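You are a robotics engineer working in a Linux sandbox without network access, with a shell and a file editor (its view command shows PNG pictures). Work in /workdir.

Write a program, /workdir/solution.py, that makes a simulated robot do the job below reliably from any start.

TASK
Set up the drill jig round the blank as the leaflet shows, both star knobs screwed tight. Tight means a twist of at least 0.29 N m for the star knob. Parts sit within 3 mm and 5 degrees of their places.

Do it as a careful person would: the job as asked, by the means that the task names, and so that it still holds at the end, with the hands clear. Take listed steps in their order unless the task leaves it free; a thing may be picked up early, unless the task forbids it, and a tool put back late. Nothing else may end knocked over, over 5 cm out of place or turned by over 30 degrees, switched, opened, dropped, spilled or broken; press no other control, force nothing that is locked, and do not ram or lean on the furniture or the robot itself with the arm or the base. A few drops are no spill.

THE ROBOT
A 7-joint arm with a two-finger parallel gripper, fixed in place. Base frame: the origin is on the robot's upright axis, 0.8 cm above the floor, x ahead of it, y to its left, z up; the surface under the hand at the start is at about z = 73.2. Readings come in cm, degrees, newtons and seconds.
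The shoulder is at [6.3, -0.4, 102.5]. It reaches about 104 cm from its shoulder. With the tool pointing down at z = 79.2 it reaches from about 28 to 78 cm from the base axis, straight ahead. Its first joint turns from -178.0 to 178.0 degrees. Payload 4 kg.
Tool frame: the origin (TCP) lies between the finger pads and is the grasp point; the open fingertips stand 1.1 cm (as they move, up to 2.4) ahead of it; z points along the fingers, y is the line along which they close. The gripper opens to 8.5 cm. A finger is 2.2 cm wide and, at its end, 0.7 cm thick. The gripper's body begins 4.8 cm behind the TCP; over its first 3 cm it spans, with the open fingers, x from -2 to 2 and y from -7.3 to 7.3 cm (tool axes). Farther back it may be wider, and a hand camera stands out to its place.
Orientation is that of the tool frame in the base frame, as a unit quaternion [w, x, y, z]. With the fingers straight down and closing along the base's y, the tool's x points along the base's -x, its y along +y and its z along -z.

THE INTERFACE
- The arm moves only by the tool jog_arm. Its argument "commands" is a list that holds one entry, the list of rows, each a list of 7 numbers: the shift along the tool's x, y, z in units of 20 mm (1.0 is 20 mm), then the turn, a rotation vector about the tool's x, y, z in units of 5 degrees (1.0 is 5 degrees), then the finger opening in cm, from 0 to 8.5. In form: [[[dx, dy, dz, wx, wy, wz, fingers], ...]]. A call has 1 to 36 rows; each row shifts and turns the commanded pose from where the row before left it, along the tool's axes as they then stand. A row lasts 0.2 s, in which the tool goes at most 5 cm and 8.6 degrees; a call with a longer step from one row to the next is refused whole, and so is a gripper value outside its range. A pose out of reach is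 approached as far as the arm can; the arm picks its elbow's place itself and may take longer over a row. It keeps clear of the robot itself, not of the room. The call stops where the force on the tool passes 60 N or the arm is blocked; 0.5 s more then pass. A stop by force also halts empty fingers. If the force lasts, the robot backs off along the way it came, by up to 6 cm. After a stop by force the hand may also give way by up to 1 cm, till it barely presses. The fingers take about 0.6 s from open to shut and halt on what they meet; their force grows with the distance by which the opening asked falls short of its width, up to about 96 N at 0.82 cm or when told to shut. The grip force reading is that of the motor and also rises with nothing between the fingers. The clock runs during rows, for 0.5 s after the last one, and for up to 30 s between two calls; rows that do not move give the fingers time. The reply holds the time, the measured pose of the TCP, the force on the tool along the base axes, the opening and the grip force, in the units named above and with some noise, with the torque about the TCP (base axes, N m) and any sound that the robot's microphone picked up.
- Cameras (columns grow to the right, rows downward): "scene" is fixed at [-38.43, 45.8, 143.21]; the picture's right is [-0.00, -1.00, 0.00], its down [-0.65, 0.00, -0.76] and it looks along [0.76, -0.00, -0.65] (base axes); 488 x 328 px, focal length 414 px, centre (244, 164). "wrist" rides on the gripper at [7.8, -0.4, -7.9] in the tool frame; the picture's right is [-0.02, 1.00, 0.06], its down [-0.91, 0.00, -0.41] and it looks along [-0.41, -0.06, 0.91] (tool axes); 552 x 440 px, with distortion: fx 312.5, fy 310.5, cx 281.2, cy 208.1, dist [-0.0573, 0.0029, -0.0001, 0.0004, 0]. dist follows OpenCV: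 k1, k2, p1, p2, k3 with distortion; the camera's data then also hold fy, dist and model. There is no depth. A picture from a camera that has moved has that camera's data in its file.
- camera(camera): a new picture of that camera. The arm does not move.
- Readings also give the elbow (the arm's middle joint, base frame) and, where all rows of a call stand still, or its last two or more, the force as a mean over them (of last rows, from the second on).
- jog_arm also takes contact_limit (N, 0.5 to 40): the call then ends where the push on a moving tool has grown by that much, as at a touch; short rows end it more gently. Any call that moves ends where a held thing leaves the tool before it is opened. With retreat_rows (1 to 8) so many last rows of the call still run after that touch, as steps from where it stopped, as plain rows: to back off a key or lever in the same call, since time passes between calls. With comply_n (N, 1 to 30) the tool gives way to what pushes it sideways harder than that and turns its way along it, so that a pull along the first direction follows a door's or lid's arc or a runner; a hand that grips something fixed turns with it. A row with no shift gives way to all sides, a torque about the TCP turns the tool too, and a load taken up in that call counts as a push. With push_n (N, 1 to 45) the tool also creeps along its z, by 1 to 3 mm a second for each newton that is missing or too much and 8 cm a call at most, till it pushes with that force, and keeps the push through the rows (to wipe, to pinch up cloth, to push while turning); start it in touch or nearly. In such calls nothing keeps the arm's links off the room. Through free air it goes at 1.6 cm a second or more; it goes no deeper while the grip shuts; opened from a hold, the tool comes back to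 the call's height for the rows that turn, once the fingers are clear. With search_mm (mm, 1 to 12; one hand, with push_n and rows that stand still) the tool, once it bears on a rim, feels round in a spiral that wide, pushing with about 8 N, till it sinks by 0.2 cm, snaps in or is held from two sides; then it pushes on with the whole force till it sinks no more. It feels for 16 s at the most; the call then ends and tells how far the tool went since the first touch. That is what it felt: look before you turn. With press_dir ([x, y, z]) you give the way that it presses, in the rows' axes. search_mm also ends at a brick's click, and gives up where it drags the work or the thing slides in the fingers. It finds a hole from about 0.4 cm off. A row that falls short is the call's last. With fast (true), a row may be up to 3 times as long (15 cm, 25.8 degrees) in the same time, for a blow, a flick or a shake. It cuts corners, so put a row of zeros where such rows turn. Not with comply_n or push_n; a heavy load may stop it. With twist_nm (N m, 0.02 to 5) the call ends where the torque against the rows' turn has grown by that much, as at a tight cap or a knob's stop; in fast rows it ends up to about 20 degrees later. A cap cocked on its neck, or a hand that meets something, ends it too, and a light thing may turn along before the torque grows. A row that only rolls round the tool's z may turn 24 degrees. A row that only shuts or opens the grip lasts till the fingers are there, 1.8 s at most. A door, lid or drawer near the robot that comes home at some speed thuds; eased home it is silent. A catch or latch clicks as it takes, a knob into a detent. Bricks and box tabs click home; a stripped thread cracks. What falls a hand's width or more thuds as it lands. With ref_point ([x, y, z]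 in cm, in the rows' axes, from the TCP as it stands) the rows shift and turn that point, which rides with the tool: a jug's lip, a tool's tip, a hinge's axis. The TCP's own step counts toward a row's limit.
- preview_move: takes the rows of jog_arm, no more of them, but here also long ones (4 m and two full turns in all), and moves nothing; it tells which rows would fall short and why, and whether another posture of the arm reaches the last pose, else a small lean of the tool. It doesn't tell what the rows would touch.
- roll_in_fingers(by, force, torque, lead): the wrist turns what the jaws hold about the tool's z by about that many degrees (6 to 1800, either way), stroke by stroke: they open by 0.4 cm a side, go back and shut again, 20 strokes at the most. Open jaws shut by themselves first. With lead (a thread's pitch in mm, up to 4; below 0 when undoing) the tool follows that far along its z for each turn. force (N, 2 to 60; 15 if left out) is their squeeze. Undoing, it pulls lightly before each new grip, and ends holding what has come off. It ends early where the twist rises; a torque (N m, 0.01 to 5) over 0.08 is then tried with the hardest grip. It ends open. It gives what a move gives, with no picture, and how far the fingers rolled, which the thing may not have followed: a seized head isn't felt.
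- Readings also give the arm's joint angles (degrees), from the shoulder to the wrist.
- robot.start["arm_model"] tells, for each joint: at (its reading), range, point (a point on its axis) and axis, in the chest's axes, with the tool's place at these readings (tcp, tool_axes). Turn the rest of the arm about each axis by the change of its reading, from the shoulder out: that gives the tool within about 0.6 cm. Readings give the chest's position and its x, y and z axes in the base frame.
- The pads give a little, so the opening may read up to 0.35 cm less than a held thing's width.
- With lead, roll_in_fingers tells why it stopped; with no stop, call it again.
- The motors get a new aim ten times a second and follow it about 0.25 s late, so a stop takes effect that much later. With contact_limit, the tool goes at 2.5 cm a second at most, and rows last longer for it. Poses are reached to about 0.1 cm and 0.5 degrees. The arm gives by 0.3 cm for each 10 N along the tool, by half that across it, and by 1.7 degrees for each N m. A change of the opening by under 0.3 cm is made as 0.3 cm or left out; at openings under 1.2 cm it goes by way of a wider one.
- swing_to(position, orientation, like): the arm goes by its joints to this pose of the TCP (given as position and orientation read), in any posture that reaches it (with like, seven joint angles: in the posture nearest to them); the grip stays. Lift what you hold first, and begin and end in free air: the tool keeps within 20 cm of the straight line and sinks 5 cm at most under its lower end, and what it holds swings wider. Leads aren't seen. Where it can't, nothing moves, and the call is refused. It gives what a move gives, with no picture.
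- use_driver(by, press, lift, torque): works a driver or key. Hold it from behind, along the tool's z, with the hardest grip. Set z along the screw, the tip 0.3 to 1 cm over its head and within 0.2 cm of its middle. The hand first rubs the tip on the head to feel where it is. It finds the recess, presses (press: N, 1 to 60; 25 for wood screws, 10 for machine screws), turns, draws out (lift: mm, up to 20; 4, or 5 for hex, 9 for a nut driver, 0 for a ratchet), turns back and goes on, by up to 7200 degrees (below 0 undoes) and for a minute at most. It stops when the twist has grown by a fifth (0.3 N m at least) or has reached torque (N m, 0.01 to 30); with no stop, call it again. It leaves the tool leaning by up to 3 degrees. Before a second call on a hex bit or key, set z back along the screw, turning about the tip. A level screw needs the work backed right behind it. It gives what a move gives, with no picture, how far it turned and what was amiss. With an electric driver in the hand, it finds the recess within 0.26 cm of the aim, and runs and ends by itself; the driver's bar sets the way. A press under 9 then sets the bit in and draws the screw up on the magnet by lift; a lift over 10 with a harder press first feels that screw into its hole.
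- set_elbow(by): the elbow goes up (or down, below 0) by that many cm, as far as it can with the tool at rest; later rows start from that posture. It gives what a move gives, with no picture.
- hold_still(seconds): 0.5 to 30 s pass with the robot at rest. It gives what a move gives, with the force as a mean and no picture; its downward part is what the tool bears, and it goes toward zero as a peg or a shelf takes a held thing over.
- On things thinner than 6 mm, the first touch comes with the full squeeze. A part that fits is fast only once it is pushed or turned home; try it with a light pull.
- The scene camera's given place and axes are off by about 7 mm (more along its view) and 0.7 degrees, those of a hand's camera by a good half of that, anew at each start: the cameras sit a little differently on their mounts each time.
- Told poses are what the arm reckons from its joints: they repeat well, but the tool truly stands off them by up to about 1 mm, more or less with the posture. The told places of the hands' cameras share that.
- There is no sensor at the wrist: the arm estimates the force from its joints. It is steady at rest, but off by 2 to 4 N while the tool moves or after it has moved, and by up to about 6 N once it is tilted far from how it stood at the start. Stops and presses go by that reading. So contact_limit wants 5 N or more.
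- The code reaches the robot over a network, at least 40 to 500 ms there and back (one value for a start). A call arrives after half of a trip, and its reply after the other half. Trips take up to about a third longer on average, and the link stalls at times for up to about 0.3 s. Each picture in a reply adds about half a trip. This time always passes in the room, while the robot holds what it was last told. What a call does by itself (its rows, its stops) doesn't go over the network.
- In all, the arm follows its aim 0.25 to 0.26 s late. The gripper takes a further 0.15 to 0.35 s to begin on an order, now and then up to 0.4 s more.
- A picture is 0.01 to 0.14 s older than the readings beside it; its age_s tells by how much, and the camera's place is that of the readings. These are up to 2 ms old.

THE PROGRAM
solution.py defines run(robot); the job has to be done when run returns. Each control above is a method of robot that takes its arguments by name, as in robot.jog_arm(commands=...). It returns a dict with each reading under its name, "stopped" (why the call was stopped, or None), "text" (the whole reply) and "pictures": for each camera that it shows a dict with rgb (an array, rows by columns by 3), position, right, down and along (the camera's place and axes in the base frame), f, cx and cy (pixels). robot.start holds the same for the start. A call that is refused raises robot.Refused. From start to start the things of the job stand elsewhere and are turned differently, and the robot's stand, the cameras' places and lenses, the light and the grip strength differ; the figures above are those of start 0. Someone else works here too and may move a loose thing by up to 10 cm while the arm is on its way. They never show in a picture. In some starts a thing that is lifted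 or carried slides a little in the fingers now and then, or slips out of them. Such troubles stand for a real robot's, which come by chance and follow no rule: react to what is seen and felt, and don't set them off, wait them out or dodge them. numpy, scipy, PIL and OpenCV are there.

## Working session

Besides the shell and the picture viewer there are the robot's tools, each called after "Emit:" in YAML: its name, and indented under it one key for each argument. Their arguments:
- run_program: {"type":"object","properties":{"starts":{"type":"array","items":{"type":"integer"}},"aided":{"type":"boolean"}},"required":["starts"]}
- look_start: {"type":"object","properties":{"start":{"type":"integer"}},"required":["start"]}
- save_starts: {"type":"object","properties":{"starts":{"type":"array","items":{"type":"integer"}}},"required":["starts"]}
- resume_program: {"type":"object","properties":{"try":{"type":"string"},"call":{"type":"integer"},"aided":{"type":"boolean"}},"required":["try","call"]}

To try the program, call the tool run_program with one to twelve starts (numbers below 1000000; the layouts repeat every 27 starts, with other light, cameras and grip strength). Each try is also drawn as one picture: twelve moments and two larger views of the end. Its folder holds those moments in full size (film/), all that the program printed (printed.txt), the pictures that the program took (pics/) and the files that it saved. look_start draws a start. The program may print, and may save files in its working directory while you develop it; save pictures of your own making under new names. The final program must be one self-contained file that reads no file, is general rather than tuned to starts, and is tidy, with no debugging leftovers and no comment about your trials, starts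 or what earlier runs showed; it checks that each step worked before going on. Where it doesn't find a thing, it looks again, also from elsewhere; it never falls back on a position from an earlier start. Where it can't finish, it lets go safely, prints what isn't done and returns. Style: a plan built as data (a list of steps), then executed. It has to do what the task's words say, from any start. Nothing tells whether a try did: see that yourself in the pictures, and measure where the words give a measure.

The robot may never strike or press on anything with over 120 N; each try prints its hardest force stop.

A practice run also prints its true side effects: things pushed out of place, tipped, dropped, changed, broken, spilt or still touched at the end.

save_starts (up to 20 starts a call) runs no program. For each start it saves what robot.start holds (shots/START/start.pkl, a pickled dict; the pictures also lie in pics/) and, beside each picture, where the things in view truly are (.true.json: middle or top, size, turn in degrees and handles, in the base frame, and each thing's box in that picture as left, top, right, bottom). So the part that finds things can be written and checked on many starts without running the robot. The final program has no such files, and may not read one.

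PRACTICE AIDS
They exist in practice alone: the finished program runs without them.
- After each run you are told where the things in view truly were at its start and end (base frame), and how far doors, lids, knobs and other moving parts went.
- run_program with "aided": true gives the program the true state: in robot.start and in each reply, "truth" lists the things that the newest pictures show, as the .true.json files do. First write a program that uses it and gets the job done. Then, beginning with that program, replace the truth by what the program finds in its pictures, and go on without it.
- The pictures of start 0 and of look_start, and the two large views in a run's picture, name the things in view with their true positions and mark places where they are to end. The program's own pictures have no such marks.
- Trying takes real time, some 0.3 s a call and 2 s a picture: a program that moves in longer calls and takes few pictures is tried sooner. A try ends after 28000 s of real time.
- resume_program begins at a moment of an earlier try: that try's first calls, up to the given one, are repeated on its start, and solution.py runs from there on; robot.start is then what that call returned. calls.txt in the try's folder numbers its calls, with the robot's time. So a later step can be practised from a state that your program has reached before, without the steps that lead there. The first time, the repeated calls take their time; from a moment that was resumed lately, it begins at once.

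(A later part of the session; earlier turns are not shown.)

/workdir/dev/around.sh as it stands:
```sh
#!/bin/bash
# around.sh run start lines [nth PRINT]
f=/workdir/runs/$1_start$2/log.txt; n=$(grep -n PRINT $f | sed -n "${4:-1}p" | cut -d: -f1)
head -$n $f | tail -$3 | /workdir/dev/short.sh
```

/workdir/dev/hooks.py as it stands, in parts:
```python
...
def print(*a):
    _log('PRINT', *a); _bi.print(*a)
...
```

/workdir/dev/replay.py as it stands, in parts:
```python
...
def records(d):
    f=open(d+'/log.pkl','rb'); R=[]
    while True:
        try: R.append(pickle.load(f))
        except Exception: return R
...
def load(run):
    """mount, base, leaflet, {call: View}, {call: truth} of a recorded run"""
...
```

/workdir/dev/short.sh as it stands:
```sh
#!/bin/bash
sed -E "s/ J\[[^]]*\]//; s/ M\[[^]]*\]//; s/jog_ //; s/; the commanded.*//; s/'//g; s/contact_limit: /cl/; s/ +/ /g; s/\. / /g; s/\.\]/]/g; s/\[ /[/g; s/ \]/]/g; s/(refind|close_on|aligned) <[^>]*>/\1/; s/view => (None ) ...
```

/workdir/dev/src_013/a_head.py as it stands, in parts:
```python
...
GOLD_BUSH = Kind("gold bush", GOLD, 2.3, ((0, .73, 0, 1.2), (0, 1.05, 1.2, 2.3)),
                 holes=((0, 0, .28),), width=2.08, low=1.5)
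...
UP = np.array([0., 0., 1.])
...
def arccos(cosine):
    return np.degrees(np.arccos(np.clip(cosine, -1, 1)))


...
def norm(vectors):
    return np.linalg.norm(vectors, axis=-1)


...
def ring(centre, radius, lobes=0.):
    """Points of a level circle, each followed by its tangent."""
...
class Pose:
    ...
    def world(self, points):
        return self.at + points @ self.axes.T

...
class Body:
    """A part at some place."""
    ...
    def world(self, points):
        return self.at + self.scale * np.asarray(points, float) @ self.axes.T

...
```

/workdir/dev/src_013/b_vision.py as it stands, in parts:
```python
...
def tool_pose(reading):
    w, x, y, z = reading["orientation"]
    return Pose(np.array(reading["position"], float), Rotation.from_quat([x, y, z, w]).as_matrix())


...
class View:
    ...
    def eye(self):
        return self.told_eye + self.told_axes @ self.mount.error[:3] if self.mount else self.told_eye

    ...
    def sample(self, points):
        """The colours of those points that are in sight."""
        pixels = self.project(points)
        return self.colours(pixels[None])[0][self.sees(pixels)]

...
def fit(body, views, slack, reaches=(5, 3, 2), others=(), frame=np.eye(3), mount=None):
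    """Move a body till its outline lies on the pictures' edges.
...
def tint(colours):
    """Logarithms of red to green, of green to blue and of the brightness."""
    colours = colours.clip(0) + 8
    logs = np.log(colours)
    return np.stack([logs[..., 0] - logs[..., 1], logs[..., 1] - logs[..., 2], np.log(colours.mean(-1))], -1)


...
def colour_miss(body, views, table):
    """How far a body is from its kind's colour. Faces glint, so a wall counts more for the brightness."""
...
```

```bash
cd /workdir && sed -n 52,75p runs/013_start4/log.txt | dev/short.sh | grep -vE "^ [0-9]+ pic"; sed -n 198,236p runs/013_start4/log.txt | dev/short.sh | grep -vE "^ [0-9]+ pic"; cat dev/replay.py
```

```text
attempt #0:button
pick <button [66.26 18.75 74.75] y13.9 t0.0 m0.93> #0:button
 34 t79 set_ n1 g0.0 {by: 30} -> <[56.16 14.26 95.48] [13.91 30.26 0.05]> F[1 -0 0] op8.52/0 SHORT
 35 t83 n13 g4.2 -> <[66.22 18.74 83.19] [62.01 -0.1 0.06]> F[0 -2 0] op4.15/0 
 refind <button [66.27 18.67 74.75] y13.9 t0.0 m0.69> ERR [-0.03 -0.03 0.05] tilt 0 yaw 83.0
 37 t84 n2 g3.2 -> <[66.22 18.79 80.94] [62.01 -0.14 0.22]> F[0 -1 1] op3.17/0 
 38 t86 n6 g3.2 {cl12} -> <[66.37 18.67 78.73] [62.01 -0.1 0.06]> F[0 -1 -0] op3.17/0 
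 39 t88 n1 g0.0 -> <[66.33 18.64 78.72] [62.01 0.41 0.02]> F[2 -1 1] op1.88/33 
 close_on => None <button [-0.03 0 3.97] y48.1 t179.6 m0.69>
insert #0:button
 40 t91 n12 g0.0 -> <[54.59 22.23 81.63] [29.3 0.19 -0.17]> F[1 -2 -0] op1.88/33 
 see_held <button [-0.09 -0.01 3.97] y48.1 t179.6 m0.57><button [54.52 22.19 77.66] y-18.8 t0.3 m0.57>ERR [-0.08 -0.1 0.06] tilt 2 yaw 50.0
 track_<base [56.28 22.5 74.76] y101.4 t0.0 m0.83> ERR [-0.02 -0.1 -0.04] tilt 0 yaw -79.0
 42 t92 n1 g0.0 -> <[54.53 22.12 81.37] [29.18 0.19 -0.17]> F[-1 -1 0] op1.88/32 
 43 t96 n14 g0.0 {cl8} -> <[54.55 22.17 79.44] [29.3 0.19 -0.17]> F[-1 -1 4] op1.88/33 
 44 t100 n20 g0.0 {cl30} -> <[54.6 22.2 79.08] [29.3 0.19 -0.17]> F[2 -3 1] op1.84/32 as was asked
 45 t101 n1 g2.9 -> <[54.56 22.15 79.06] [29.3 0.19 -0.17]> F[1 -3 1] op2.92/0 
 46 t102 n3 g2.9 -> <[54.49 22.19 83.09] [29.3 0.19 -0.17]> F[1 -1 1] op2.92/0 
 track_<base [56.28 22.55 74.76] y101.4 t0.0 m0.80> ERR [-0.02 -0.05 -0.04] tilt 0 yaw -79.0
 proud #0:button => 0.17 ERR [0.03 -0.01 -0.02] tilt 0 yaw 51.0
attempt #1:button
attempt #2:pin
pick <pin [39.08 28.76 74.75] y13.9 t0.0 m0.75> #2:pin
 126 t308 n9 g4.2 -> <[39.03 28.83 83.15] [38.03 -0.29 0.22]> F[0 -0 0] op4.20/0 
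 refind <pin [39.11 28.74 74.75] y0.0 t0.0 m0.78> ERR [0.11 0.04 0.05] tilt 0 yaw 47.0
 128 t310 n2 g3.2 -> <[39.14 28.79 81.08] [37.45 -0.07 -0.22]> F[1 -0 -0] op3.19/0 
 129 t312 n7 g3.2 {cl12} -> <[39.09 28.69 78.62] [38.07 0.33 -0.11]> F[2 -1 1] op3.19/0 
 130 t314 n1 g0.0 -> <[39.08 28.68 78.63] [37.92 0.26 0.4]> F[2 0 3] op1.88/33 
 close_on => None <pin [0.04 0 3.88] y37.9 t179.7 m0.78>
insert #2:pin
 131 t318 n19 g0.0 -> <[57.39 16.87 81.61] [94.21 -0 0]> F[1 -0 -0] op1.88/33 
 see_held <pin [-0.09 0.01 3.88] y37.9 t179.7 m0.67><pin [57.4 16.78 77.73] y56.3 t0.3 m0.67>ERR [0 -0.12 0.03] tilt 0 yaw 104.0
 track_<base [56.23 22.46 74.74] y101.2 t0.0 m0.95> ERR [0.03 -0.04 -0.06] tilt 0 yaw -79.0
 133 t320 n1 g0.0 -> <[57.35 16.79 81.28] [94.21 -0 0]> F[-0 -2 3] op1.88/33 
 134 t323 n14 g0.0 {cl8} -> <[57.39 16.76 80.22] [94.21 -0.01 -0.16]> F[-0 -2 -0] op1.88/33 as was asked
 135 t329 n33 g0.0 {cl40} -> <[57.36 17 79.05] [94.46 0.16 -0.17]> F[0 1 2] op1.84/33 as was asked
 136 t330 n1 g2.9 -> <[57.23 16.78 79.02] [94.46 0.08 -0.08]> F[-0 -1 2] op2.88/0 
 137 t332 n3 g2.9 -> <[57.26 16.75 83.01] [94.46 -0.16 0.01]> F[0 -0 0] op2.88/0 
 track_<base [56.22 22.46 74.74] y101.2 t0.0 m0.81> ERR [0.02 -0.04 -0.06] tilt 0 yaw -79.0
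 proud #2:pin => 0.01 ERR [0.07 -0.41 -0.52] tilt 12 yaw 101.0
attempt #3:pin
pick <pin [33.19 36.91 74.75] y13.9 t0.0 m0.77> #3:pin
 139 t336 n13 g4.2 -> <[33.21 36.98 83.11] [44.05 0.04 0.11]> F[1 -1 2] op4.20/0 
 refind <pin [33.25 36.89 74.75] y0.0 t0.0 m0.79> ERR [0.05 -0.01 0.05] tilt 0 yaw 113.0
 141 t338 n2 g3.2 -> <[33.23 36.79 81.13] [44.05 0.15 0.06]> F[2 -2 1] op3.19/0 
 142 t340 n7 g3.2 {cl12} -> <[33.21 36.93 78.63] [43.58 0.15 0.06]> F[0 -0 0] op3.19/0 
 143 t341 n1 g0.0 -> <[33.21 36.93 78.64] [43.58 0.15 0.06]> F[-0 -0 1] op1.88/33 
 close_on => None <pin [-0.01 0 3.89] y43.6 t179.9 m0.79>
insert #3:pin
 144 t347 n24 g0.0 -> <[55.13 28.33 81.61] [85.06 -0 0]> F[0 -1 -0] op1.88/33 
 see_held <pin [-0.13 -0.01 3.89] y43.6 t179.9 m0.64><pin [55.11 28.2 77.72] y41.5 t0.1 m0.64>ERR [0.01 -0.09 0.02] tilt 2 yaw 154.0
 track_<base [56.18 22.47 74.75] y101.3 t0.0 m0.97> ERR [-0.02 -0.03 -0.05] tilt 0 yaw -79.0
 146 t348 n1 g0.0 -> <[55 28.34 81.24] [84.89 -0.08 0.08]> F[2 -1 2] op1.88/33 
 147 t351 n14 g0.0 {cl8} -> <[55.06 28.34 80.28] [84.89 -0 0]> F[1 -1 2] op1.88/33 as was asked
 148 t369 n4 g0.0 {push_n: 10, search_mm: 3} -> <[55.07 28.23 79.77] [83.68 0.43 -0.38]> F[-2 -0 8] op1.84/33 
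# offline replay of a recorded run: R=records(dir); views(dir) gives (call number, View, truth)
exec(open('/workdir/dev/common.py').read())
def records(d):
    f=open(d+'/log.pkl','rb'); R=[]
    while True:
        try: R.append(pickle.load(f))
        except Exception: return R
def dec(o):
    o=dict(o); o['pictures']={c:{**p,'rgb':cv2.imdecode(p['rgb'],1)} for c,p in o.get('pictures',{}).items()}; return o
def pic(R,n): return dec(R[n][2])['pictures']['wrist']['rgb'][...,::-1].copy()
if __name__=='__main__' and len(sys.argv)>2 and sys.argv[0].endswith('replay.py'):
    ims=[]; cache={}
    for a in sys.argv[2:]:
        d,ns=a.split(':'); R=cache.setdefault(d,records(glob.glob('/workdir/runs/%s_start%s'%tuple(d.split('/')))[0]))
        for n in ns.split(','):
            im=pic(R,int(n)); cv2.putText(im,d+':'+n,(5,20),0,.7,(0,255,0),2); ims.append(im)
    c=min(len(ims),int(sys.argv[1])); ims+=[0*ims[0]]*(-len(ims)%c); im=np.vstack([np.hstack(ims[i:i+c]) for i in range(0,len(ims),c)])
    k=min(1,1500/im.shape[1]); cv2.imwrite('/tmp/a.png',cv2.resize(im,None,fx=k,fy=k,interpolation=cv2.INTER_AREA))
def load(run):
    """mount, base, leaflet, {call: View}, {call: truth} of a recorded run"""
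    R=records('/workdir/runs/%s_start%s'%tuple(run.split('/'))); st=dec(R[0][2]); m=Mount(st,st['pictures']['wrist']); P={}; T={}
    for i,(n,k,o) in enumerate(R):
        op=o.get('opening',None) if 'opening' in o else op
        if n=='camera' and k['camera']=='wrist': P[i]=(dec(o)['pictures']['wrist'],op); T[i]=o.get('truth')
    b=spot_base(View(st['pictures']['scene']),Chart([6,0],np.eye(3),100,100,.3),75.8); ks=list(P)
    V=[View(P[i][0],m,P[i][1]) for i in ks[:6]]
    base=calibrate(m,[s for s in [(v,outline_base(v,b.top)) for v in V] if s[1]])
    lf=find_leaflet(V,base,heading(base.at-[6,0,0]))
    class Lazy(dict):
        def __missing__(s,i): v=View(P[i][0],m,P[i][1]); v.mask(lf.points); v.rgb=P[i][0]['rgb']; return v
    Z=Lazy(); return m,base,lf,Table([Z[k] for k in ks[6:14]],Chart(lf.at-10*lf.axes[:,0],lf.axes,30,46,.12),base),ks,Z,T,R
def crop(v,c,size=48,out=140,bodies=()):
    p=v.project(np.array(c)); im=cv2.resize(cv2.getRectSubPix(v.rgb,(size,size),tuple(map(float,p))),(out,out),interpolation=cv2.INTER_CUBIC)[...,::-1].copy()
    for b,col in zip(bodies,((0,255,0),(255,0,255),(255,255,0))):
        for q in v.project(b.world(b.outline(v.eye)[:,:3])): cv2.circle(im,tuple(((q-p)*out/size+out/2).round().astype(int).tolist()),1,col,-1)
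    return im
def sheet(rows):
    w=max(len(r) for r in rows); z=0*[r for r in rows if r][0][0]
    cv2.imwrite('/tmp/a.png',np.vstack([np.hstack(r+[z]*(w-len(r))) for r in rows]))
def fallen(run,file='fallen'):
    d=pickle.load(open('/workdir/dev/%s.pkl'%file,'rb'))[run]; m=Mount(d['start'],d['start']['pictures']['wrist']); m.set_error(d['err']); lf=Leaflet(*d['lf']); V=[]
    for p in d['P']: v=View(p,m,8.5); v.mask(lf.points); v.rgb=p['rgb']; V.append(v)
    return Body(BASE,*d['base']),lf,Table(V[:8],Chart(lf.at-10*lf.axes[:,0],lf.axes,30,46,.12),Body(BASE,*d['base'])),V[:8],V[8:],d['T']
def mosaic(chart,views,z):
    lay=[chart.lay(v,z) for v in views]; w=np.array([b/(1+norm((chart.points-v.eye)[...,:2])) for (a,b),v in zip(lay,views)]).argmax(0)
    return np.take_along_axis(np.array([a*b[...,None] for a,b in lay]),w[None,...,None],0)[0].clip(0,255).astype(np.uint8)[...,::-1].copy()
def bench_of(run):
    """a Fitter on a kinematic stand-in with the bench as the run's first survey saw it (cached)"""
    import hashlib; m,base,lf,table,ks,Z,T,R=load(run); V=[Z[k] for k in ks[6:14]]; chart=Chart(lf.at-10*lf.axes[:,0],lf.axes,30,46,.12)
    fn='/tmp/parts_%s.pkl'%run.replace('/','_'); K={k.name:k for k in NAME.values()}
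    if not os.path.exists(fn): pickle.dump([(b.kind.name,b.at,b.axes,b.scale,b.match) for b in find_parts(V,chart,base,table,[s.kind for s in PLAN])],open(fn,'wb'))
    r,f=make(int(run.split('/')[1])%27); b=f.bench; b.base,b.leaflet,b.table=base,lf,table; b.loose=[Body(K[n],*a) for n,*a in pickle.load(open(fn,'rb'))]
    b.clutter=find_clutter(V,chart,[base]+b.loose,table); return r,f,V,chart
```

```bash
cd /workdir && for s in 4 13 14 18 8 24 5 16 22 26 11 23; do echo -n "$s: "; grep -E "^  proud" runs/013_start$s/log.txt | sed -E 's/.*#([0-9]+):.*=> ([-0-9.]+) .*err \[ *([-0-9.]+) +([-0-9.]+) +([-0-9.]+) *\] tilt ([0-9]+).*/\1:\2|\5|\6/' | tr '\n' ' '; echo; done
```

```text
4: 0:0.17|-0.02|0 1:0.21|-0.02|0 1:0.11|-0.02|0 2:0.01|-0.52|12 3:0.33|-0.52|1 3:0.10|-0.32|8 4:0.49|-0.3|2 4:-0.38|-0.|4 5:-0.09|0.04|0 6:-0.19|0.04|0 7:0.33|-0.01|0 7:0.08|-0.01|0 8:0.02|-0.02|3 9:-0.00|-0.02|0 10:-0.11|-0.02|1 11:-0.11|-0.02|0 12:0.12|0.04|0 13:0.14|0.04|0 14:0.10|0.56|0 15:0.06|0.06|0 
13: 0:0.10|-0.04|0 1:0.07|-0.04|0 2:-0.18|-0.04|0 3:-0.15|-0.04|0 4:0.05|0.|0 5:-0.14|-0.02|0 6:-0.08|-0.02|0 7:-0.04|-0.06|0 8:-0.07|-0.07|0 9:-0.12|-0.07|0 10:-0.02|-0.07|0 11:-0.15|-0.07|0 12:0.07|-0.05|0 13:0.02|-0.05|0 14:0.07|0.46|0 15:0.08|-0.04|0 
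14: 0:0.18|-0.03|0 1:0.09|-0.03|0 2:-0.48|-0.03|1 3:-0.08|-0.03|1 4:0.08|-0.03|0 5:-0.07|-0.08|0 6:-0.16|-0.08|0 7:0.01|-0.|0 8:-0.06|0.01|0 9:-0.13|0.01|0 10:-0.02|0.01|0 11:-0.06|0.01|0 12:0.17|-0.04|0 13:0.12|-0.04|0 14:0.16|0.44|0 15:-0.02|0.04|0 
18: 0:-0.03|-0.15|0 1:0.05|-0.15|0 2:-0.60|-0.15|0 3:-0.25|-0.15|0 4:0.10|-0.08|0 5:-0.10|-0.17|0 6:-0.12|-0.17|0 7:-0.01|-0.14|0 8:-0.11|-0.16|0 9:-0.19|-0.16|0 10:-0.01|-0.16|0 11:-0.12|-0.16|0 12:0.09|-0.07|0 13:0.07|-0.07|0 14:0.08|0.47|0 15:-0.00|-0.13|0 
8: 0:0.12|0.03|0 1:0.13|0.03|0 2:0.08|0.03|3 3:-0.33|0.03|3 4:0.08|0.|1 5:-0.09|0.01|0 6:-0.21|0.01|0 7:-0.00|0.04|0 8:-0.15|0.02|0 
24: 0:0.11|0.07|0 1:0.07|0.07|0 2:-0.25|0.07|1 3:0.03|0.07|1 4:0.03|0.01|0 5:-0.17|0.04|0 6:-0.06|0.04|0 7:0.12|0.06|0 8:-0.11|0.06|0 9:0.14|0.06|0 10:0.01|0.06|0 11:-0.10|0.06|0 12:0.13|0.03|0 13:0.01|0.03|0 14:0.07|0.02|0 15:0.06|0.52|0 
5: 0:0.05|-0.03|0 1:0.07|-0.03|0 2:-0.15|-0.03|0 3:-0.14|-0.03|0 4:-0.01|-0.01|0 5:-0.09|-0.02|0 6:0.02|-0.02|0 7:-0.02|0.01|0 8:-0.10|0.01|0 9:-0.06|0.01|0 10:-0.15|0.01|0 11:-0.13|0.01|0 12:0.01|0.02|0 13:0.08|0.02|0 14:0.04|0.02|0 15:0.06|0.52|0 
16: 0:0.06|-0.09|0 1:0.09|-0.09|0 2:-0.58|-0.09|0 3:-0.10|-0.09|0 4:0.02|-0.04|0 5:-0.09|-0.06|0 6:-0.21|-0.06|0 7:-0.01|-0.1|0 8:-0.10|-0.|0 9:-0.00|-0.|0 10:-0.08|-0.|0 11:-0.04|-0.|0 12:0.08|-0.08|0 13:0.05|-0.08|0 14:0.01|0.43|0 15:0.12|-0.07|0 
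22: 0:-0.07|0.05|0 1:-0.07|0.05|0 2:-0.54|0.05|1 3:0.15|-0.15|7 4:0.15|0.01|2 5:-0.10|0.03|0 6:-0.08|0.03|0 7:-0.03|-0.02|0 8:-0.03|-0.01|0 9:-0.07|-0.01|0 10:-0.18|-0.01|0 11:-0.11|-0.01|0 12:0.07|-0.04|0 13:0.13|-0.04|0 14:-0.00|0.06|0 15:0.03|0.56|0 
26: 0:-0.07|0.|0 1:-0.06|0.|0 2:0.11|0.1|2 3:-0.55|0.|0 4:-0.04|0.06|0 5:-0.05|0.08|0 6:-0.02|0.08|0 7:-0.01|0.03|0 8:-0.05|0.04|0 9:-0.07|0.04|0 10:-0.01|0.04|0 11:-0.09|0.04|0 12:0.05|0.02|0 13:0.06|0.02|0 14:0.11|0.01|0 15:0.08|0.51|0 
11: 0:0.02|-0.09|0 1:-0.08|-0.09|0 2:-0.32|-0.09|1 3:0.03|-0.09|3 4:-0.00|-0.08|0 5:-0.23|-0.14|0 6:-0.11|-0.14|0 7:0.16|-0.09|0 8:-0.16|-0.1|0 9:-0.23|-0.1|0 10:-0.12|-0.1|0 11:-0.18|-0.1|0 12:0.15|-0.15|0 13:0.13|-0.15|0 14:0.06|-0.12|0 15:0.01|0.48|0 
23: 0:0.08|-0.01|0 
```

```bash
cd /workdir && n=$(grep -n "attempt #14" runs/013_start14/log.txt | head -1 | cut -d: -f1); tail -n +$n runs/013_start14/log.txt | sed -E "s/ J\[[^]]*\]//; s/jog_ //; s/; the commanded.*//; s/'//g; s/contact_limit: /cl/; s/ +/ /g; s/\. / /g; s/\.\]/]/g; s/\[ /[/g; s/ \]/]/g; s/view => (None )?//; s/TRUE [a-z ]* err/ERR/; s/by: 1080, force: 20, torque: 0.45, lead: 1.5//" | grep -vE "^ <|^ [0-9]+ pic| g8.5 ->" | cut -c1-175
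```

```text
attempt #14:star knob
pick <star knob [23.7 58.54 74] y104.0 t0.0 m0.73> #14:star knob
 227 t479 n7 g6.1 -> <[23.7 58.6 82.38] [73.99 -0 0]> F[-0 1 -2] M[-0.06 -0.18 -0.1] op6.08/0 
 refind <star knob [23.7 58.54 74] y104.0 t0.0 m0.73> <star knob [23.71 58.49 74] y102.7 t0.0 m0.60> ERR [-11.59 -3.61 -0.7] tilt 0 yaw 48.0
 229 t480 n2 g5.1 -> <[23.69 58.47 80.16] [73.99 -0.16 -0.02]> F[0 1 -1] M[-0.02 -0.18 -0.17] op5.08/0 
 230 t482 n6 g5.1 {cl12} -> <[23.71 58.54 77.75] [73.99 -0.16 -0.02]> F[-1 -1 -1] M[0.28 -0.3 0] op5.08/0 
 231 t484 n1 g0.0 -> <[23.7 58.54 77.82] [73.99 -0.16 -0.02]> F[-1 -1 -1] M[0.28 -0.33 0] op3.81/92 
 close_on <star knob [23.71 58.49 74] y102.7 t0.0 m0.60> => None <star knob [-0.03 -0 3.82] y-28.7 t179.8 m0.60>
insert #14:star knob
 232 t488 n21 g0.0 -> <[42.73 57.28 85.79] [62.42 0.16 0.04]> F[-1 0 -2] M[0.05 -0.21 0] op3.81/92 
 see_held <star knob [-0.07 0.01 3.82] y-27.7 t179.8 m0.62><star knob [42.71 57.23 81.97] y90.2 t0.3 m0.62>ERR [0.11 -0.08 2.37] tilt 0 yaw -1.0
 track_jig <jig base [36.38 63.29 74] y135.9 t0.0 m1.00> ERR [-0.02 -0.01 -0] tilt 0 yaw -44.0
 234 t489 n1 g0.0 -> <[42.58 57.38 85.63] [62.42 -0 0]> F[-1 0 -2] M[0.03 -0.24 0.01] op3.81/92 
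 235 t493 n13 g0.0 {cl8} -> <[42.59 57.3 84.68] [62.42 0.06 0.1]> F[-1 1 -2] M[-0.01 -0.25 -0.01] op3.81/92 as was asked
 236 t497 n16 g0.0 {push_n: 8} -> <[42.61 57.34 84.6] [-97.54 -0.16 -0.01]> F[-4 -3 8] M[-0.21 -0.4 -0.27] op3.81/92 
 237 t498 n1 g0.0 -> <[42.61 57.34 84.6] [-97.54 -0.16 -0.01]> F[-4 -2 6] M[-0.15 -0.42 -0.3] op3.81/92 
 238 t502 n16 g0.0 {cl5} -> <[42.61 57.34 84.61] [-97.54 -0.16 -0.01]> F[-2 0 -3] M[0 -0.5 -0.29] op3.81/92 as was asked
 start_thread => True 
tighten #14:star knob
 239 t563 roll n1 g0.0 {} -> <[42.6 57.32 84.41] [-107.98 -0.36 -0.3]> F[-2 1 0] M[-0.02 -0.58 -0.13] op5.40/0 730.0 
 240 t564 n1 g5.4 {cl12} -> <[42.61 57.34 83.94] [-107.98 -0.36 -0.3]> F[-2 2 0] M[-0.18 -0.6 -0.09] op5.40/0 
 241 t626 roll n1 g0.0 {} -> <[42.58 57.29 83.88] [-107.82 0.41 0.56]> F[0 -1 -1] M[0.26 -0.13 -0.02] op5.40/0 720.0 
 242 t626 n1 g5.4 {cl12} -> <[42.56 57.41 83.98] [-107.82 0.41 0.56]> F[0 -1 -2] M[0.08 -0.16 0.07] op5.40/0 
 243 t682 roll n1 g0.0 {} -> <[42.55 57.16 84.12] [-7.22 0.06 -0.91]> F[-0 2 -3] M[-0.35 -0.3 -0.11] op5.56/0 the twist at the wrist rose to the torque asked for 476.0 
 244 t683 n3 g5.6 -> <[42.55 57.2 88.08] [-7.22 0.06 -0.91]> F[-1 1 -3] M[-0.03 -0.3 -0.12] op5.56/1 
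 track_jig <jig base [36.37 63.24 74.01] y135.4 t0.0 m0.91> ERR [-0.03 0.04 0.01] tilt 0 yaw -45.0
 proud #14:star knob => 0.16 ERR [-0.09 0.08 0.44] tilt 0 yaw -2.0
attempt #15:star knob
pick <star knob [7.46 70.09 74] y54.8 t0.0 m0.73> #15:star knob
 246 t688 n15 g6.1 -> <[7.43 69.98 82.39] [79.04 4.06 0.06]> F[1 1 -1] M[-0.04 -0.17 -0.11] op6.08/0 
 refind <star knob [7.46 70.09 74] y54.8 t0.0 m0.73> <star knob [7.57 70.08 74] y55.2 t0.0 m0.60> ERR [0.07 -0.02 -0] tilt 0 yaw 88.0
 248 t689 n2 g5.1 -> <[7.52 69.98 80.13] [79.04 3.99 -0.02]> F[-0 2 -1] M[0 -0.23 -0.05] op5.08/0 
 249 t691 n6 g5.1 {cl12} -> <[7.6 70.11 77.82] [78.47 3.99 -0]> F[1 0 -1] M[-0.18 0.02 0.05] op5.08/0 
 250 t693 n1 g0.0 -> <[7.6 70.12 77.84] [78.46 4.06 0.08]> F[1 0 -1] M[-0.19 0.01 0.05] op3.75/98 
 close_on <star knob [7.57 70.08 74] y55.2 t0.0 m0.60> => None <star knob [-0.32 0 3.83] y23.4 t175.9 m0.60>
insert #15:star knob
 251 t698 n23 g0.0 -> <[30.27 69.32 85.81] [68.81 3.78 0.05]> F[1 0 -3] M[0.18 -0.16 -0.15] op3.75/98 
 see_held <star knob [-0.42 0.01 3.83] y20.8 t175.9 m0.52><star knob [30.22 69.16 81.96] y48.1 t0.3 m0.52>ERR [-0.08 -0.03 -0.04] tilt 0 yaw 79.0
 track_jig <jig base [36.45 63.16 74] y135.5 t0.0 m1.00> ERR [0.05 -0.04 0] tilt 0 yaw -45.0
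 253 t699 n1 g0.0 -> <[30.36 69.43 85.66] [68.71 3.78 0.05]> F[0 1 -3] M[-0.06 -0.23 -0.12] op3.75/98 
 254 t702 n13 g0.0 {cl8} -> <[30.3 69.36 84.7] [68.81 3.94 0.08]> F[0 1 -3] M[0.04 -0.1 -0.03] op3.75/98 as was asked
 255 t707 n16 g0.0 {push_n: 8} -> <[30.08 68.97 84.54] [-91.42 -2.77 1.59]> F[-5 -9 8] M[-0.65 -0.24 0.01] op3.75/98 
 256 t708 n1 g0.0 -> <[30.11 69.01 84.54] [-91.5 -2.86 1.5]> F[-6 -8 7] M[-0.44 -0.12 0.07] op3.75/98 
 257 t712 n16 g0.0 {cl5} -> <[30.15 69.01 84.55] [-91.51 -3.02 1.34]> F[-2 1 -2] M[0 -0.41 -0.02] op3.75/98 as was asked
 start_thread => True 
tighten #15:star knob
 258 t776 roll n1 g0.0 {} -> <[28.95 68.31 84.59] [-81.85 -2.81 1.66]> F[1 1 -2] M[-0.11 -0.12 0.03] op5.40/0 710.0 
 259 t778 n4 g5.4 {cl12} -> <[29.61 69.03 84.14] [-81.7 -2.6 1.08]> F[-7 -2 2] M[-0.21 -0.1 -0.06] op5.43/4 
 260 t842 roll n1 g0.0 {} -> <[28.62 67.93 84.51] [-83.32 -2.66 1.62]> F[-1 1 -3] M[-0.09 -0.23 -0.01] op5.43/0 720.0 
 261 t844 n5 g5.4 {cl12} -> <[29.22 69.25 84.21] [-82.93 -2.8 0.74]> F[-12 1 -0] M[-0.21 -0.26 -0.3] op5.48/6 
 262 t912 roll n1 g0.0 {} -> <[28.32 67.55 84.52] [-23.79 0.06 3.06]> F[-0 1 -2] M[0.03 -0.22 -0.11] op8.05/0 the twist at the wrist rose to the torque asked for 501.0 
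 263 t914 n3 g8.1 -> <[28.28 67.48 88.47] [-23.79 0.08 2.95]> F[-1 0 -1] M[-0.01 -0.25 -0.11] op8.05/0 
PRINT Picture 9 of the leaflet: the jig is not where it was.
let_go
 265 t915 n2 g8.1 -> <[28.26 67.54 92.02] [-23.79 0.08 2.95]> F[2 1 -2] M[-0.06 0 -0.1] op8.05/0 
 inspect <star knob [28.58 67.24 80.4] y107.0 t10.2 m0.74> => <star knob [28.13 67.21 80.15] y49.6 t10.3 m0.74> ERR [-0.09 -0.12 0.05] tilt 0 yaw 138.0
 survey => None 
attempt #15:star knob
 288 t971 set_ n1 g0.0 {by: 30} -> <[33.38 59.3 90.17] [121.72 59.98 -0.11]> F[-1 0 -2] M[0.23 -0.21 0.14] op8.53/0 SHORT
 289 t975 n16 g5.1 -> <[28.42 67.62 85.07] [71.45 0.13 0.19]> F[-1 1 -1] M[0.1 -0.28 -0.03] op5.13/0 
tighten #15:star knob
 290 t976 n3 g5.1 {cl12} -> <[28.26 67.55 83.72] [71.7 0.11 0.35]> F[0 -0 -2] M[0.33 -0.3 -0.01] op5.13/0 
 291 t990 roll n1 g0.0 {} -> <[28.77 68.17 83.62] [43.58 -0.04 0.51]> F[-0 1 -2] M[0.07 -0.33 0.05] op5.40/0 the twist at the wrist rose to the torque asked for 16.0 
 292 t991 n3 g5.4 -> <[28.39 67.2 87.62] [43.58 0.06 0.47]> F[-0 1 -2] M[-0.14 -0.22 -0.09] op5.40/0 
PRINT Picture 9 of the leaflet: the jig is not where it was.
let_go
 294 t993 n3 g5.4 -> <[28.1 66.28 91.94] [43.58 0.06 0.47]> F[-0 0 -3] M[0.16 -0.1 -0.15] op5.40/0 
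 295 t994 set_ n1 g0.0 {by: 30} -> <[28.13 66.26 91.92] [43.58 0.06 0.47]> F[-0 0 -3] M[0.16 -0.27 -0.12] op5.40/0 SHORT
 298 t999 set_ n1 g0.0 {by: 30} -> <[27.94 65.94 94.71] [53.75 30.27 0.26]> F[-1 0 -1] M[0.1 -0.16 -0.07] op8.48/0 SHORT
 inspect <star knob [29.36 68.54 80.25] y-157.1 t11.9 m0.66> => <star knob [28.64 68.22 80.08] y26.3 t9.3 m0.79> ERR [-0.15 0.01 0.08] tilt 0 yaw 114.0
 survey => None 
attempt #15:star knob
 319 t1055 set_ n1 g0.0 {by: 30} -> <[34.01 60.27 89.95] [121.58 60.12 -0.37]> F[-1 1 -2] M[0.33 -0.21 0.12] op8.48/0 SHORT
 320 t1059 n15 g5.1 -> <[28.94 68.37 84.98] [74.38 3.92 0.05]> F[-2 1 -2] M[0.04 -0.54 -0.06] op5.08/0 
tighten #15:star knob
 321 t1060 n3 g5.1 {cl12} -> <[28.89 68.08 83.7] [74.38 3.74 0.19]> F[-0 0 -3] M[0.23 -0.3 0.14] op5.08/0 
 322 t1072 roll n1 g0.0 {} -> <[28.79 68.33 83.76] [73.3 3.92 0.66]> F[-1 2 -2] M[-0.12 -0.43 0.01] op5.40/0 the twist at the wrist rose to the torque asked for 1.0 
 323 t1074 n3 g5.4 -> <[28.76 68.33 87.85] [73.3 3.92 0.66]> F[0 1 -4] M[-0.05 -0.18 -0.07] op5.40/0 
 track_jig <jig base [34.87 62.42 74] y135.0 t0.0 m0.88> ERR [0.07 0.02 0] tilt 0 yaw -45.0
 proud #15:star knob => -0.02 ERR [-0.02 0.02 0.04] tilt 0 yaw 114.0
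let_go
 325 t1075 n3 g5.4 -> <[28.64 68.17 91.84] [73.3 3.92 0.66]> F[-0 2 -3] M[-0.21 -0.16 0.07] op5.40/0 
PRINT The jig is set up and both knobs are tight.
```

```bash
cd /workdir && cat > dev/t31.py <<'EOF'
exec(open('/workdir/dev/replay.py').read())
import re
run=sys.argv[1]
for d in sorted(glob.glob('/workdir/runs/%s_start*'%run)):
    R=records(d); last=None; out=[]; snd=[]
    for i,(n,k,o) in enumerate(R):
        if 'position' not in o: continue
        p=tool_pose(o)
        if n=='roll_in_fingers': out.append('%.2f/%.0f/%d'%(norm((p.at-last.at)[:2]),arccos(-last.axes[2,2]),o['fingers rolled']))
        last=p
        s=o.get('sound') or o.get('sounds') or re.findall(r'sound[^\n]*',o['text'])
        if s: snd.append((i,s))
    print(d.split('start')[1],' '.join(out),snd)
EOF
python3 dev/t31.py 013; grep -n "60 N\|passes\|passed" runs/013_start5/log.txt | head -3 | cut -c1-250
```

```text
11 0.02/0/740 0.04/0/720 0.06/0/373 0.04/0/740 0.04/0/710 0.09/0/379 []
13 0.10/0/740 0.14/0/730 0.12/1/183 0.02/1/750 0.21/1/720 0.22/1/143 []
14 0.02/0/730 0.06/0/720 0.25/1/476 1.39/3/710 1.48/3/720 1.92/3/501 0.80/0/16 0.27/4/1 []
16 0.16/0/740 0.16/1/720 0.20/1/655 0.01/0/720 0.17/0/720 0.13/0/681 []
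18 0.03/0/750 0.10/1/720 0.02/0/450 0.02/0/750 0.16/1/720 0.06/1/372 []
22 0.07/0/740 0.01/1/710 0.01/0/378 0.09/0/720 0.04/0/720 0.07/0/383 []
23  []
24 0.05/0/740 0.17/1/710 0.04/1/360 0.04/0/740 0.12/0/720 0.05/0/372 []
26 0.07/0/740 0.03/0/720 0.16/1/476 0.02/0/750 0.14/1/730 0.11/0/466 []
4 0.05/4/750 0.14/4/720 0.08/4/450 0.07/0/750 0.01/1/720 0.12/1/475 []
5 0.03/0/730 0.09/0/720 0.07/0/295 0.00/0/740 0.24/1/730 0.07/1/295 []
8  []
132:    80 t194 jog_ n31 g0.0 {'contact_limit': 40} -> <[36.13 53.44 78.22] [138.31   0.04  -0.11]> F[ 0. -3.  5.] M[0.16 0.13 0.09] op1.78/56 at 60 N (the readings are from after the stop); the commanded pose is now the measured one   J[ 48  59 -28 
```

```bash
cd /workdir && dev/around.sh 013 8 6 1; dev/around.sh 013 8 6 2;  dev/around.sh 013 8 6 3; python3 - <<'EOF'
import sys; sys.argv=['x']
exec(open('/workdir/dev/replay.py').read())
R=records('/workdir/runs/012_start4')
print([k for k in R[40][2]])
for i,(n,k,o) in enumerate(R):
    if 'thud' in o.get('text',''): print(i,o['text'][:900]); break
EOF
```

```text
attempt #4:blank
pick <blank [29.23 56.86 74.48] y122.6 t0.0 m1.00> #4:blank
 85 t209 n22 g8.5 -> <[30.97 54.17 81.17] [122.77 -0.16 0.3]> F[0 1 0] op8.52/0 
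 86 pic 28
 refind 
PRINT Picture 4 of the leaflet: the blank is not where it was.
attempt #9:gold bush
pick <gold bush [28.75 46.97 74.48] y42.6 t0.0 m0.91> #9:gold bush
 179 t441 n10 g4.5 -> <[28.72 46.89 83.01] [42.56 -0.06 -0.47]> F[2 1 -1] op4.56/0 
 180 pic 55
 refind 
PRINT Picture 7 of the leaflet: the gold bush is not where it was.
attempt #9:gold bush
pick <gold bush [28.74 47.04 74.48] y0.0 t0.0 m0.83> #9:gold bush
 205 t514 n18 g4.5 -> <[28.71 47.06 83] [42.2 -0.32 0.12]> F[1 1 0] op4.52/0 
 206 pic 67
 refind 
PRINT Picture 7 of the leaflet: the gold bush is not where it was.
['stopped', 'text', 't', 'position', 'orientation', 'wrist_force', 'moment', 'opening', 'grasp_force', 'joint angles', 'elbow', "joints allow a turn about the tool's z of", 'chest position', 'chest axes', 'truth', 'pictures']
122 t: 278.6
position: [43.41, 26.55, 83.4]
orientation: [-0.002, 0.917, 0.399, 0.0]
wrist_force: [1.7, 1.4, 0.9]
mean force: [1.67, 1.4, 0.84]
moment: [-0.19, 0.19, 0.04]
opening: 1.08
grasp_force: 0.0
joint angles: [29.4, 35.3, -8.4, 101.0, 6.7, 44.1, 6.0]
elbow: [27.39, 11.4, 136.9]
joints allow a turn about the tool's z of: [240.0, -220.0]
chest position: [-0.01, 0.02, 102.49]
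chest axes: [[1.0, 0.0, 0.0], [0.0, 1.0, 0.0], [0.0, 0.0, 1.0]]
heard: thud
```

```bash
cd /workdir && sed -i "s/s=o.get('sound').*/s=re.findall(r'heard[^\\\\n]*',o['text'])/" dev/t31.py && python3 dev/t31.py 013 | sed -E 's/ [0-9.]+\/[0-9]+\/[0-9]+//g'; python3 dev/replay.py 3 013/8:86,180,206; cat > /tmp/x.py <<'EOF'
import sys; sys.argv=['x']
exec(open('/workdir/dev/replay.py').read())
m,base,lf,table,ks,Z,T,R=load('013/8')
part=Body(GOLD_BUSH,np.array([28.75,46.97,74.48]),np.eye(3),base.scale)
for k in (180,206):
    v=Z[k]; b=fit(part,[v],[.5,.5],(4,3,2)); print(b.at,b.match,colour_miss(b,[v],table))
    ground = tint(v.sample(np.vstack([ring(b.at, r + 1)[:, :3] for r in (3, 7)]))); print(table.tint,np.median(ground,0),(norm(ground[:, :2] - table.tint) < .15).sum(), np.median(tint(v.sample(b.world(ring(2.3*UP,.75)[:,:3]))),0))
EOF
python3 /tmp/x.py
```

```text
11 []
13 []
14 []
16 []
18 []
22 []
23  []
24 []
26 []
4 []
5 []
8  []
[28.74 47.   74.48] 0.7825553706619102 0.6165435791015625
[0.27 0.38] [0.27 0.4  4.91] 172 [0.13 0.09 5.41]
[28.72 47.   74.48] 0.793679054625387 0.6147087097167969
[0.27 0.38] [0.27 0.39 4.98] 173 [0.12 0.09 5.46]
```

View /tmp/a.png

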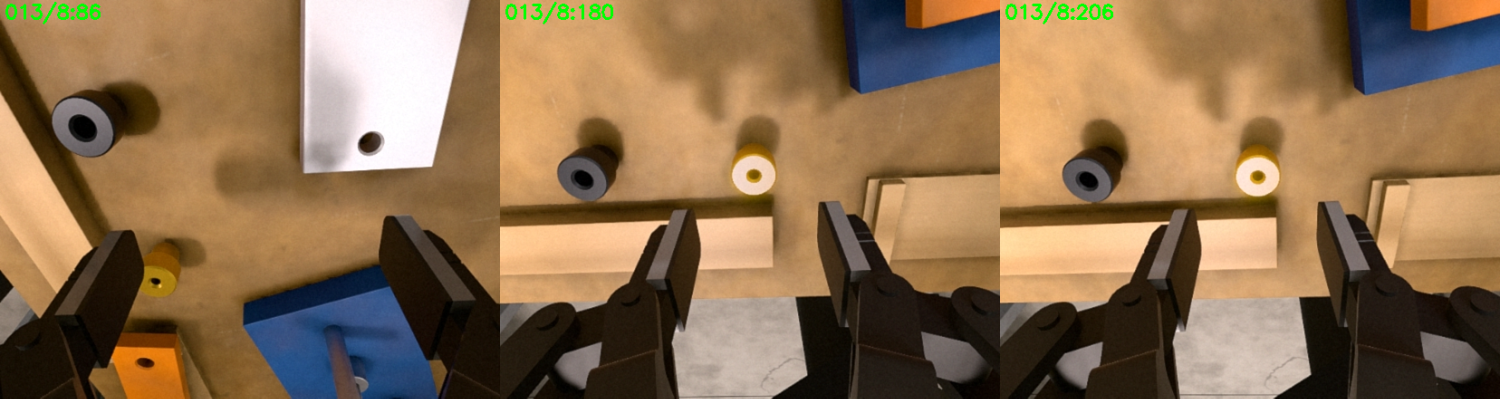

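```bash
cd /workdir && grep -E "PRINT|inspect|^pick|refind" runs/013_start23/log.txt | dev/short.sh | head -20; dev/around.sh 013 23 14 2 | grep -v " pic"; grep -n "pic" runs/013_start23/log.txt | tail -3
```

```text
pick <button [48.38 19.85 74.47] y38.4 t0.0 m0.91> #0:button
 refind <button [48.4 19.83 74.47] y38.4 t0.0 m0.89> ERR [0 -0.07 -0.03] tilt 0 yaw -19.0
pick <button [19.1 70.33 74.47] y38.4 t0.0 m0.93> #1:button
 refind 
PRINT Picture 2 of the leaflet: the button is not where it was.
 inspect <button [20.94 74.68 76.99] y180.0 t177.2 m0.90> => <button [20.94 74.74 76.86] y-180.0 t179.1 m0.83> ERR [0.05 0.02 2.36] tilt 180 yaw -71.0
pick <button [20.94 74.74 76.86] y-180.0 t179.1 m0.83> #1:button
 refind <button [20.94 74.74 76.86] y-180.0 t179.1 m0.83> ERR [0.05 0.02 2.36] tilt 180 yaw -71.0
PRINT Picture 2 of the leaflet: the button left the fingers.
 inspect <button [43.28 25.68 75.44] y-54.5 t91.1 m0.79> => <button [43.33 25.72 75.43] y-54.6 t91.2 m0.80> ERR [0.05 0.02 1.33] tilt 90 yaw 41.0
pick <button [43.33 25.72 75.43] y-54.6 t91.2 m0.80> #1:button
PRINT Picture 2 of the leaflet: the button cannot be reached.
 inspect <button [43.33 25.71 75.5] y-45.5 t91.3 m0.79> => <button [43.32 25.69 75.43] y-54.7 t91.0 m0.77> ERR [0.05 -0 1.33] tilt 90 yaw 41.0
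pick <button [43.32 25.69 75.43] y-54.7 t91.0 m0.77> #1:button
PRINT Picture 2 of the leaflet: the button cannot be reached.
 inspect <button [43.32 25.72 75.48] y-45.6 t91.1 m0.80> => <button [43.32 25.7 75.44] y-46.0 t91.3 m0.76> ERR [0.04 -0.01 1.34] tilt 90 yaw 41.0
pick <button [43.32 25.7 75.44] y-46.0 t91.3 m0.76> #1:button
PRINT Picture 2 of the leaflet: the button cannot be reached.
 inspect <button [43.29 25.69 75.43] y-45.9 t91.0 m0.80> => <button [43.32 25.71 75.42] y-54.5 t90.8 m0.78> ERR [0.04 0 1.32] tilt 90 yaw 41.0
pick <button [43.32 25.71 75.42] y-54.5 t90.8 m0.78> #1:button
attempt #1:button
pick <button [20.94 74.74 76.86] y-180.0 t179.1 m0.83> #1:button
 72 t178 set_ n1 g0.0 {by: 30} -> <[25.56 67.47 84.85] [128.42 48.04 0.43]> F[-2 -0 0] op8.51/0 SHORT
 73 t189 n26 g4.1 -> <[19.95 74.53 81.71] [14.85 48.7 -1.05]> F[-1 2 -0] op4.14/0 
 refind <button [20.94 74.74 76.86] y-180.0 t179.1 m0.83> ERR [0.05 0.02 2.36] tilt 180 yaw -71.0
 75 t190 n2 g3.1 -> <[19.86 74.47 79.59] [15.42 48.13 -0.97]> F[-1 2 1] op3.15/0 
 76 t192 n7 g3.1 {cl12} -> <[19.99 74.42 77.08] [15.89 48 -1.8]> F[-0 1 1] op3.15/0 
 77 t194 n1 g0.0 -> <[19.99 74.45 77.11] [15.47 48.28 -1.65]> F[-0 2 1] op1.82/66 
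 close_on => None <button [0.47 0 0.91] y-159.2 t48.0 m0.83>
set_down
 78 t202 n36 g0.0 -> <[42.05 38.56 81.3] [-37.47 -15.15 -0.41]> F[-1 -0 0] op1.82/66 
 79 t205 n16 g0.0 -> <[46.84 24.6 78.1] [-55.91 -37.21 -0.07]> F[-1 0 0] op0.00/52 topped in row 13: the held thing left the tool
PRINT Picture 2 of the leaflet: the button left the fingers.
297:    178 pic 74
299:    180 pic 75
318:pick <rest button [43.32 25.71 75.42] y-54.5 t90.8 m0.78> #1:rest button
```

```bash
cd /workdir && python3 dev/replay.py 3 013/23:176,178,180 && cp /tmp/a.png /tmp/b.png; cat dev/t30.py; cat dev/fake.py; cat dev/t27.py
```

```text
# relief, free spots and carry routes drawn on the survey mosaic
exec(open('/workdir/dev/replay.py').read()); exec(open('/workdir/dev/fake.py').read().split('\n',2)[2])
cv2.setNumThreads(1); ims=[]
for run in sys.argv[2:]:
    r,f,V,chart=bench_of(run); b=f.bench; lf=b.leaflet
    show=Chart(lf.at-12*lf.axes[:,0],lf.axes,22,42,.12); im=mosaic(show,V,b.level+1); c=lambda p:tuple((((p-show.points[0,0])@show.axes)[:2]/show.cell).round().astype(int).tolist())
    for p in b.clutter: h=p[2]-b.level; cv2.circle(im,c(p),1,(255,255,255) if h<.9 else (255,255,0) if h<1.7 else (255,0,0) if h<2.5 else (255,0,255),-1)
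    for p in b.table.border(): cv2.circle(im,c(p),2,(255,255,0),-1)
    for p in b.free_spots(2): cv2.circle(im,c(p),2,(0,255,0),-1)
    H=[]
    for step in PLAN:
        f.paths.clear(); f.fetch(step); f.insert(step); b.done.append(step); P=f.paths[-1][1]; z=P[:,2]-f.paths[-2][1][-1,2]; H.append('%s %.1f/%d'%(step.kind.name.split()[-1][:3],z.mean(),len(z)))
        if step.kind in (BUTTON,PIN,SPACER):
            for p,q,zz in zip(P,P[1:],z[1:]): cv2.line(im,c(p),c(q),(255,255,255) if zz<1.6 else (0,255,255) if zz<3.3 else (0,0,255),1)
    print(run,*H,[n for n in f.notes if n[0]!='t']); ims.append(im)
cv2.imwrite(sys.argv[1],np.hstack(ims))
# kinematic stand-in for the robot, for planning tests
exec(open('/workdir/dev/common.py').read())
LF=pickle.load(open('/workdir/dev/leaf2.pkl','rb'))
class Fake:
    class Refused(Exception): pass
    def __init__(s,i):
        s.start=pickle.load(open(f'/workdir/shots/{i}/start.pkl','rb')); s.pose=tool_pose(s.start); s.width=0; s.trace=[]; s.t=0; s.j7=s.start['joint angles'][6]; s.arm=None
    def set_elbow(s,by): return s.jog_arm([[[0,0,0,0,0,0,8.5]]])
    def jog_arm(s,commands,**k):
        rows=np.array(commands[0]); assert 1<=len(rows)<=36
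        for r in rows:
            if norm(r[:3])*2>5 or norm(r[3:6])*5>(24 if not r[:5].any() else 8.6): raise s.Refused('long row %s'%r)
            old=s.arm.twist(s.pose)
            s.pose=Pose(s.pose.world(2*r[:3]),s.pose.axes@turn(5*r[3:6])); s.t+=.2
            s.j7+=wrap(s.arm.twist(s.pose)-old); s.op=max(r[6],s.width if r[6]==0 else 0)
            s.trace.append((s.pose,s.op,s.arm.held,s.j7))
        s.t+=1
        x,y,z,w=Rotation.from_matrix(s.pose.axes).as_quat()
        return {'position':s.pose.at,'orientation':[w,x,y,z],'opening':s.op,'joint angles':[0,0,0,0,0,0,s.j7],'text':'','stopped':None}
def make(i):
    r=Fake(i); f=Fitter(r); r.arm=f.arm; b=f.bench
    T=json.load(open(f'/workdir/shots/{i}/pics/000_scene.true.json'))['things']; s=T[0]['size'][0]/22.4
    B=[Body(NAME[t['name']],np.array([*t['centre'][:2],t['foot_top_z'][0]]),rot_z(t.get('yaw') or 0),s,1.) for t in T if t['name'] in NAME]
    b.base,b.loose=B[0],B[1:]; x=LF[i]; b.leaflet=lf=Leaflet(np.array([x[0],x[1],b.level]),rot_z(np.degrees(x[2])),21.6*x[4])
    t=b.table=Table.__new__(Table); t.at=lf.at-2*lf.axes[:,0]; t.axes=lf.axes; t.half=np.array([28,38.])
    f.arm.look=lambda: None; b.refind=lambda part,view: part; b.inspect=lambda g: replace(g,match=1.)
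    close=f.close_on
    def close_on(p): r.width=p.width; close(p)
    f.close_on=close_on
    def insert(step):
        entry=step.entry*b.base.scale; pose=f.placing(f.arm.held,b.seat(step),entry+1); b.carry(pose.raised(entry+1)); f.check('carry'); f.arm.move(f.aligned(b.seat(step))); f.arm.release(); f.arm.rise(max(step.entry,2)+2); r.trace.clear()
    f.insert=insert; f.notes=[]
    def check(tag,skip=None):
        hand=part=9; top=0; sh=99; el=0; wr=0
        for k,(pose,op,held,j7) in enumerate(r.trace):
            pts=b.obstacles(pose.at,30,skip); hand=min(hand,hand_gaps(pose,pts,op).min(initial=9)); el=max(el,f.arm.cramp(pose))
            if held:
                h=pose.carry(held); part=min(part,h.distance(pts).min(initial=9)); top=max(top,h.skin()[:,2].min()-b.level)
            if abs(j7)>170: f.notes.append('J7!')
        f.last=(hand,part,top,len(r.trace))
        if hand<.3 or part<.3 or el>2: f.notes.append('%s h%.1f p%.1f %s'%(tag,hand,part,'CRAMP%d'%el*int(el>2)))
        f.paths.append((tag,np.array([p.at for p,*_ in r.trace]))); r.trace.clear()
    f.check=check; f.paths=[]
    pick=f.pick
    def pick2(part,step):
        pick(part,step); f.check('pick'); f.notes.append('t%d'%(180-f.arm.held.tip))
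    f.pick=pick2
    sd=f.set_down
    def sd2():
        sd(); f.check('stage',b.loose[-1]); f.notes.append('STAGE%s'%('' if not b.loose[-1].tip else '-lying r%d d%d g%.1f'%(norm(b.loose[-1].at[:2]),wrap(heading(b.loose[-1].axes[:,2])-f.arm.bearing(b.loose[-1].at)),b.loose[-1].distance(b.obstacles(b.loose[-1].at,90,b.loose[-1])).min())))
    f.set_down=sd2
    return r,f
# planning for toppled parts with the kinematic stand-in
exec(open('/workdir/dev/fake.py').read())
rng=np.random.default_rng(int(sys.argv[1])); CONE={BUTTON:(90,69),PIN:(90,),SPACER:(90,),GOLD_BUSH:(90,75),BLACK_BUSH:(90,75),KNOB:(62,90),WASHER:(90,)}
def rest(p,place,tip,yaw,level):
    p=p.posed(place,rot_z(yaw)@turn([0,tip,0])@rot_z(rng.uniform(0,360))); p.at[2]+=level-p.skin()[:,2].min(); return p
for n in range(int(sys.argv[2])):
    i=rng.integers(27); r,f=make(i); b=f.bench; kind=list(CONE)[n%7]; k=[s.kind for s in PLAN].index(kind)
    b.done=PLAN[:k]; b.loose=[p for p in b.loose if p.kind in [s.kind for s in PLAN[k:]] and p.kind is not kind]
    relief=b.relief(2)
    while True:
        place=b.base.world([rng.uniform(-30,30),rng.uniform(-16,16),0])
        if relief(place)<=b.level and b.table.margin(place)>2: break
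    tip=rng.choice(CONE[kind]+((180,) if len(kind.drums)>1 and kind is not PIN else ()))
    p=rest(replace(b.base,kind=kind),place,tip,rng.uniform(0,360),b.level); b.loose.append(p)
    b.inspect=lambda g: rest(replace(g,match=1.),g.middle,rng.choice(CONE[kind]),heading(g.axes[:,2]),b.level)
    t0=time.time(); f.notes=[]
    try: f.fetch(PLAN[k]); f.insert(PLAN[k])
    except (Trouble,r.Refused) as e: f.notes.append('TROUBLE %s'%e)
    print(i,kind.name,'tip',tip,'r%d'%norm(place[:2]),'dir%d'%wrap(heading(p.axes[:,2])-f.arm.bearing(place)),'gap%.1f'%p.distance(b.obstacles(p.at,90,p)).min(),','.join(f.notes),'%.0fs cpu%.0f'%(r.t,time.time()-t0),flush=True)Traceback (most recent call last):
  File "/workdir/dev/replay.py", line 16, in <module>
    im=pic(R,int(n)); cv2.putText(im,d+':'+n,(5,20),0,.7,(0,255,0),2); ims.append(im)
  File "/workdir/dev/replay.py", line 10, in pic
    def pic(R,n): return dec(R[n][2])['pictures']['wrist']['rgb'][...,::-1].copy()
                         ~~~~~~~~~~~~~~~~~~~~~~~~^^^^^^^^^
KeyError: 'wrist'
```

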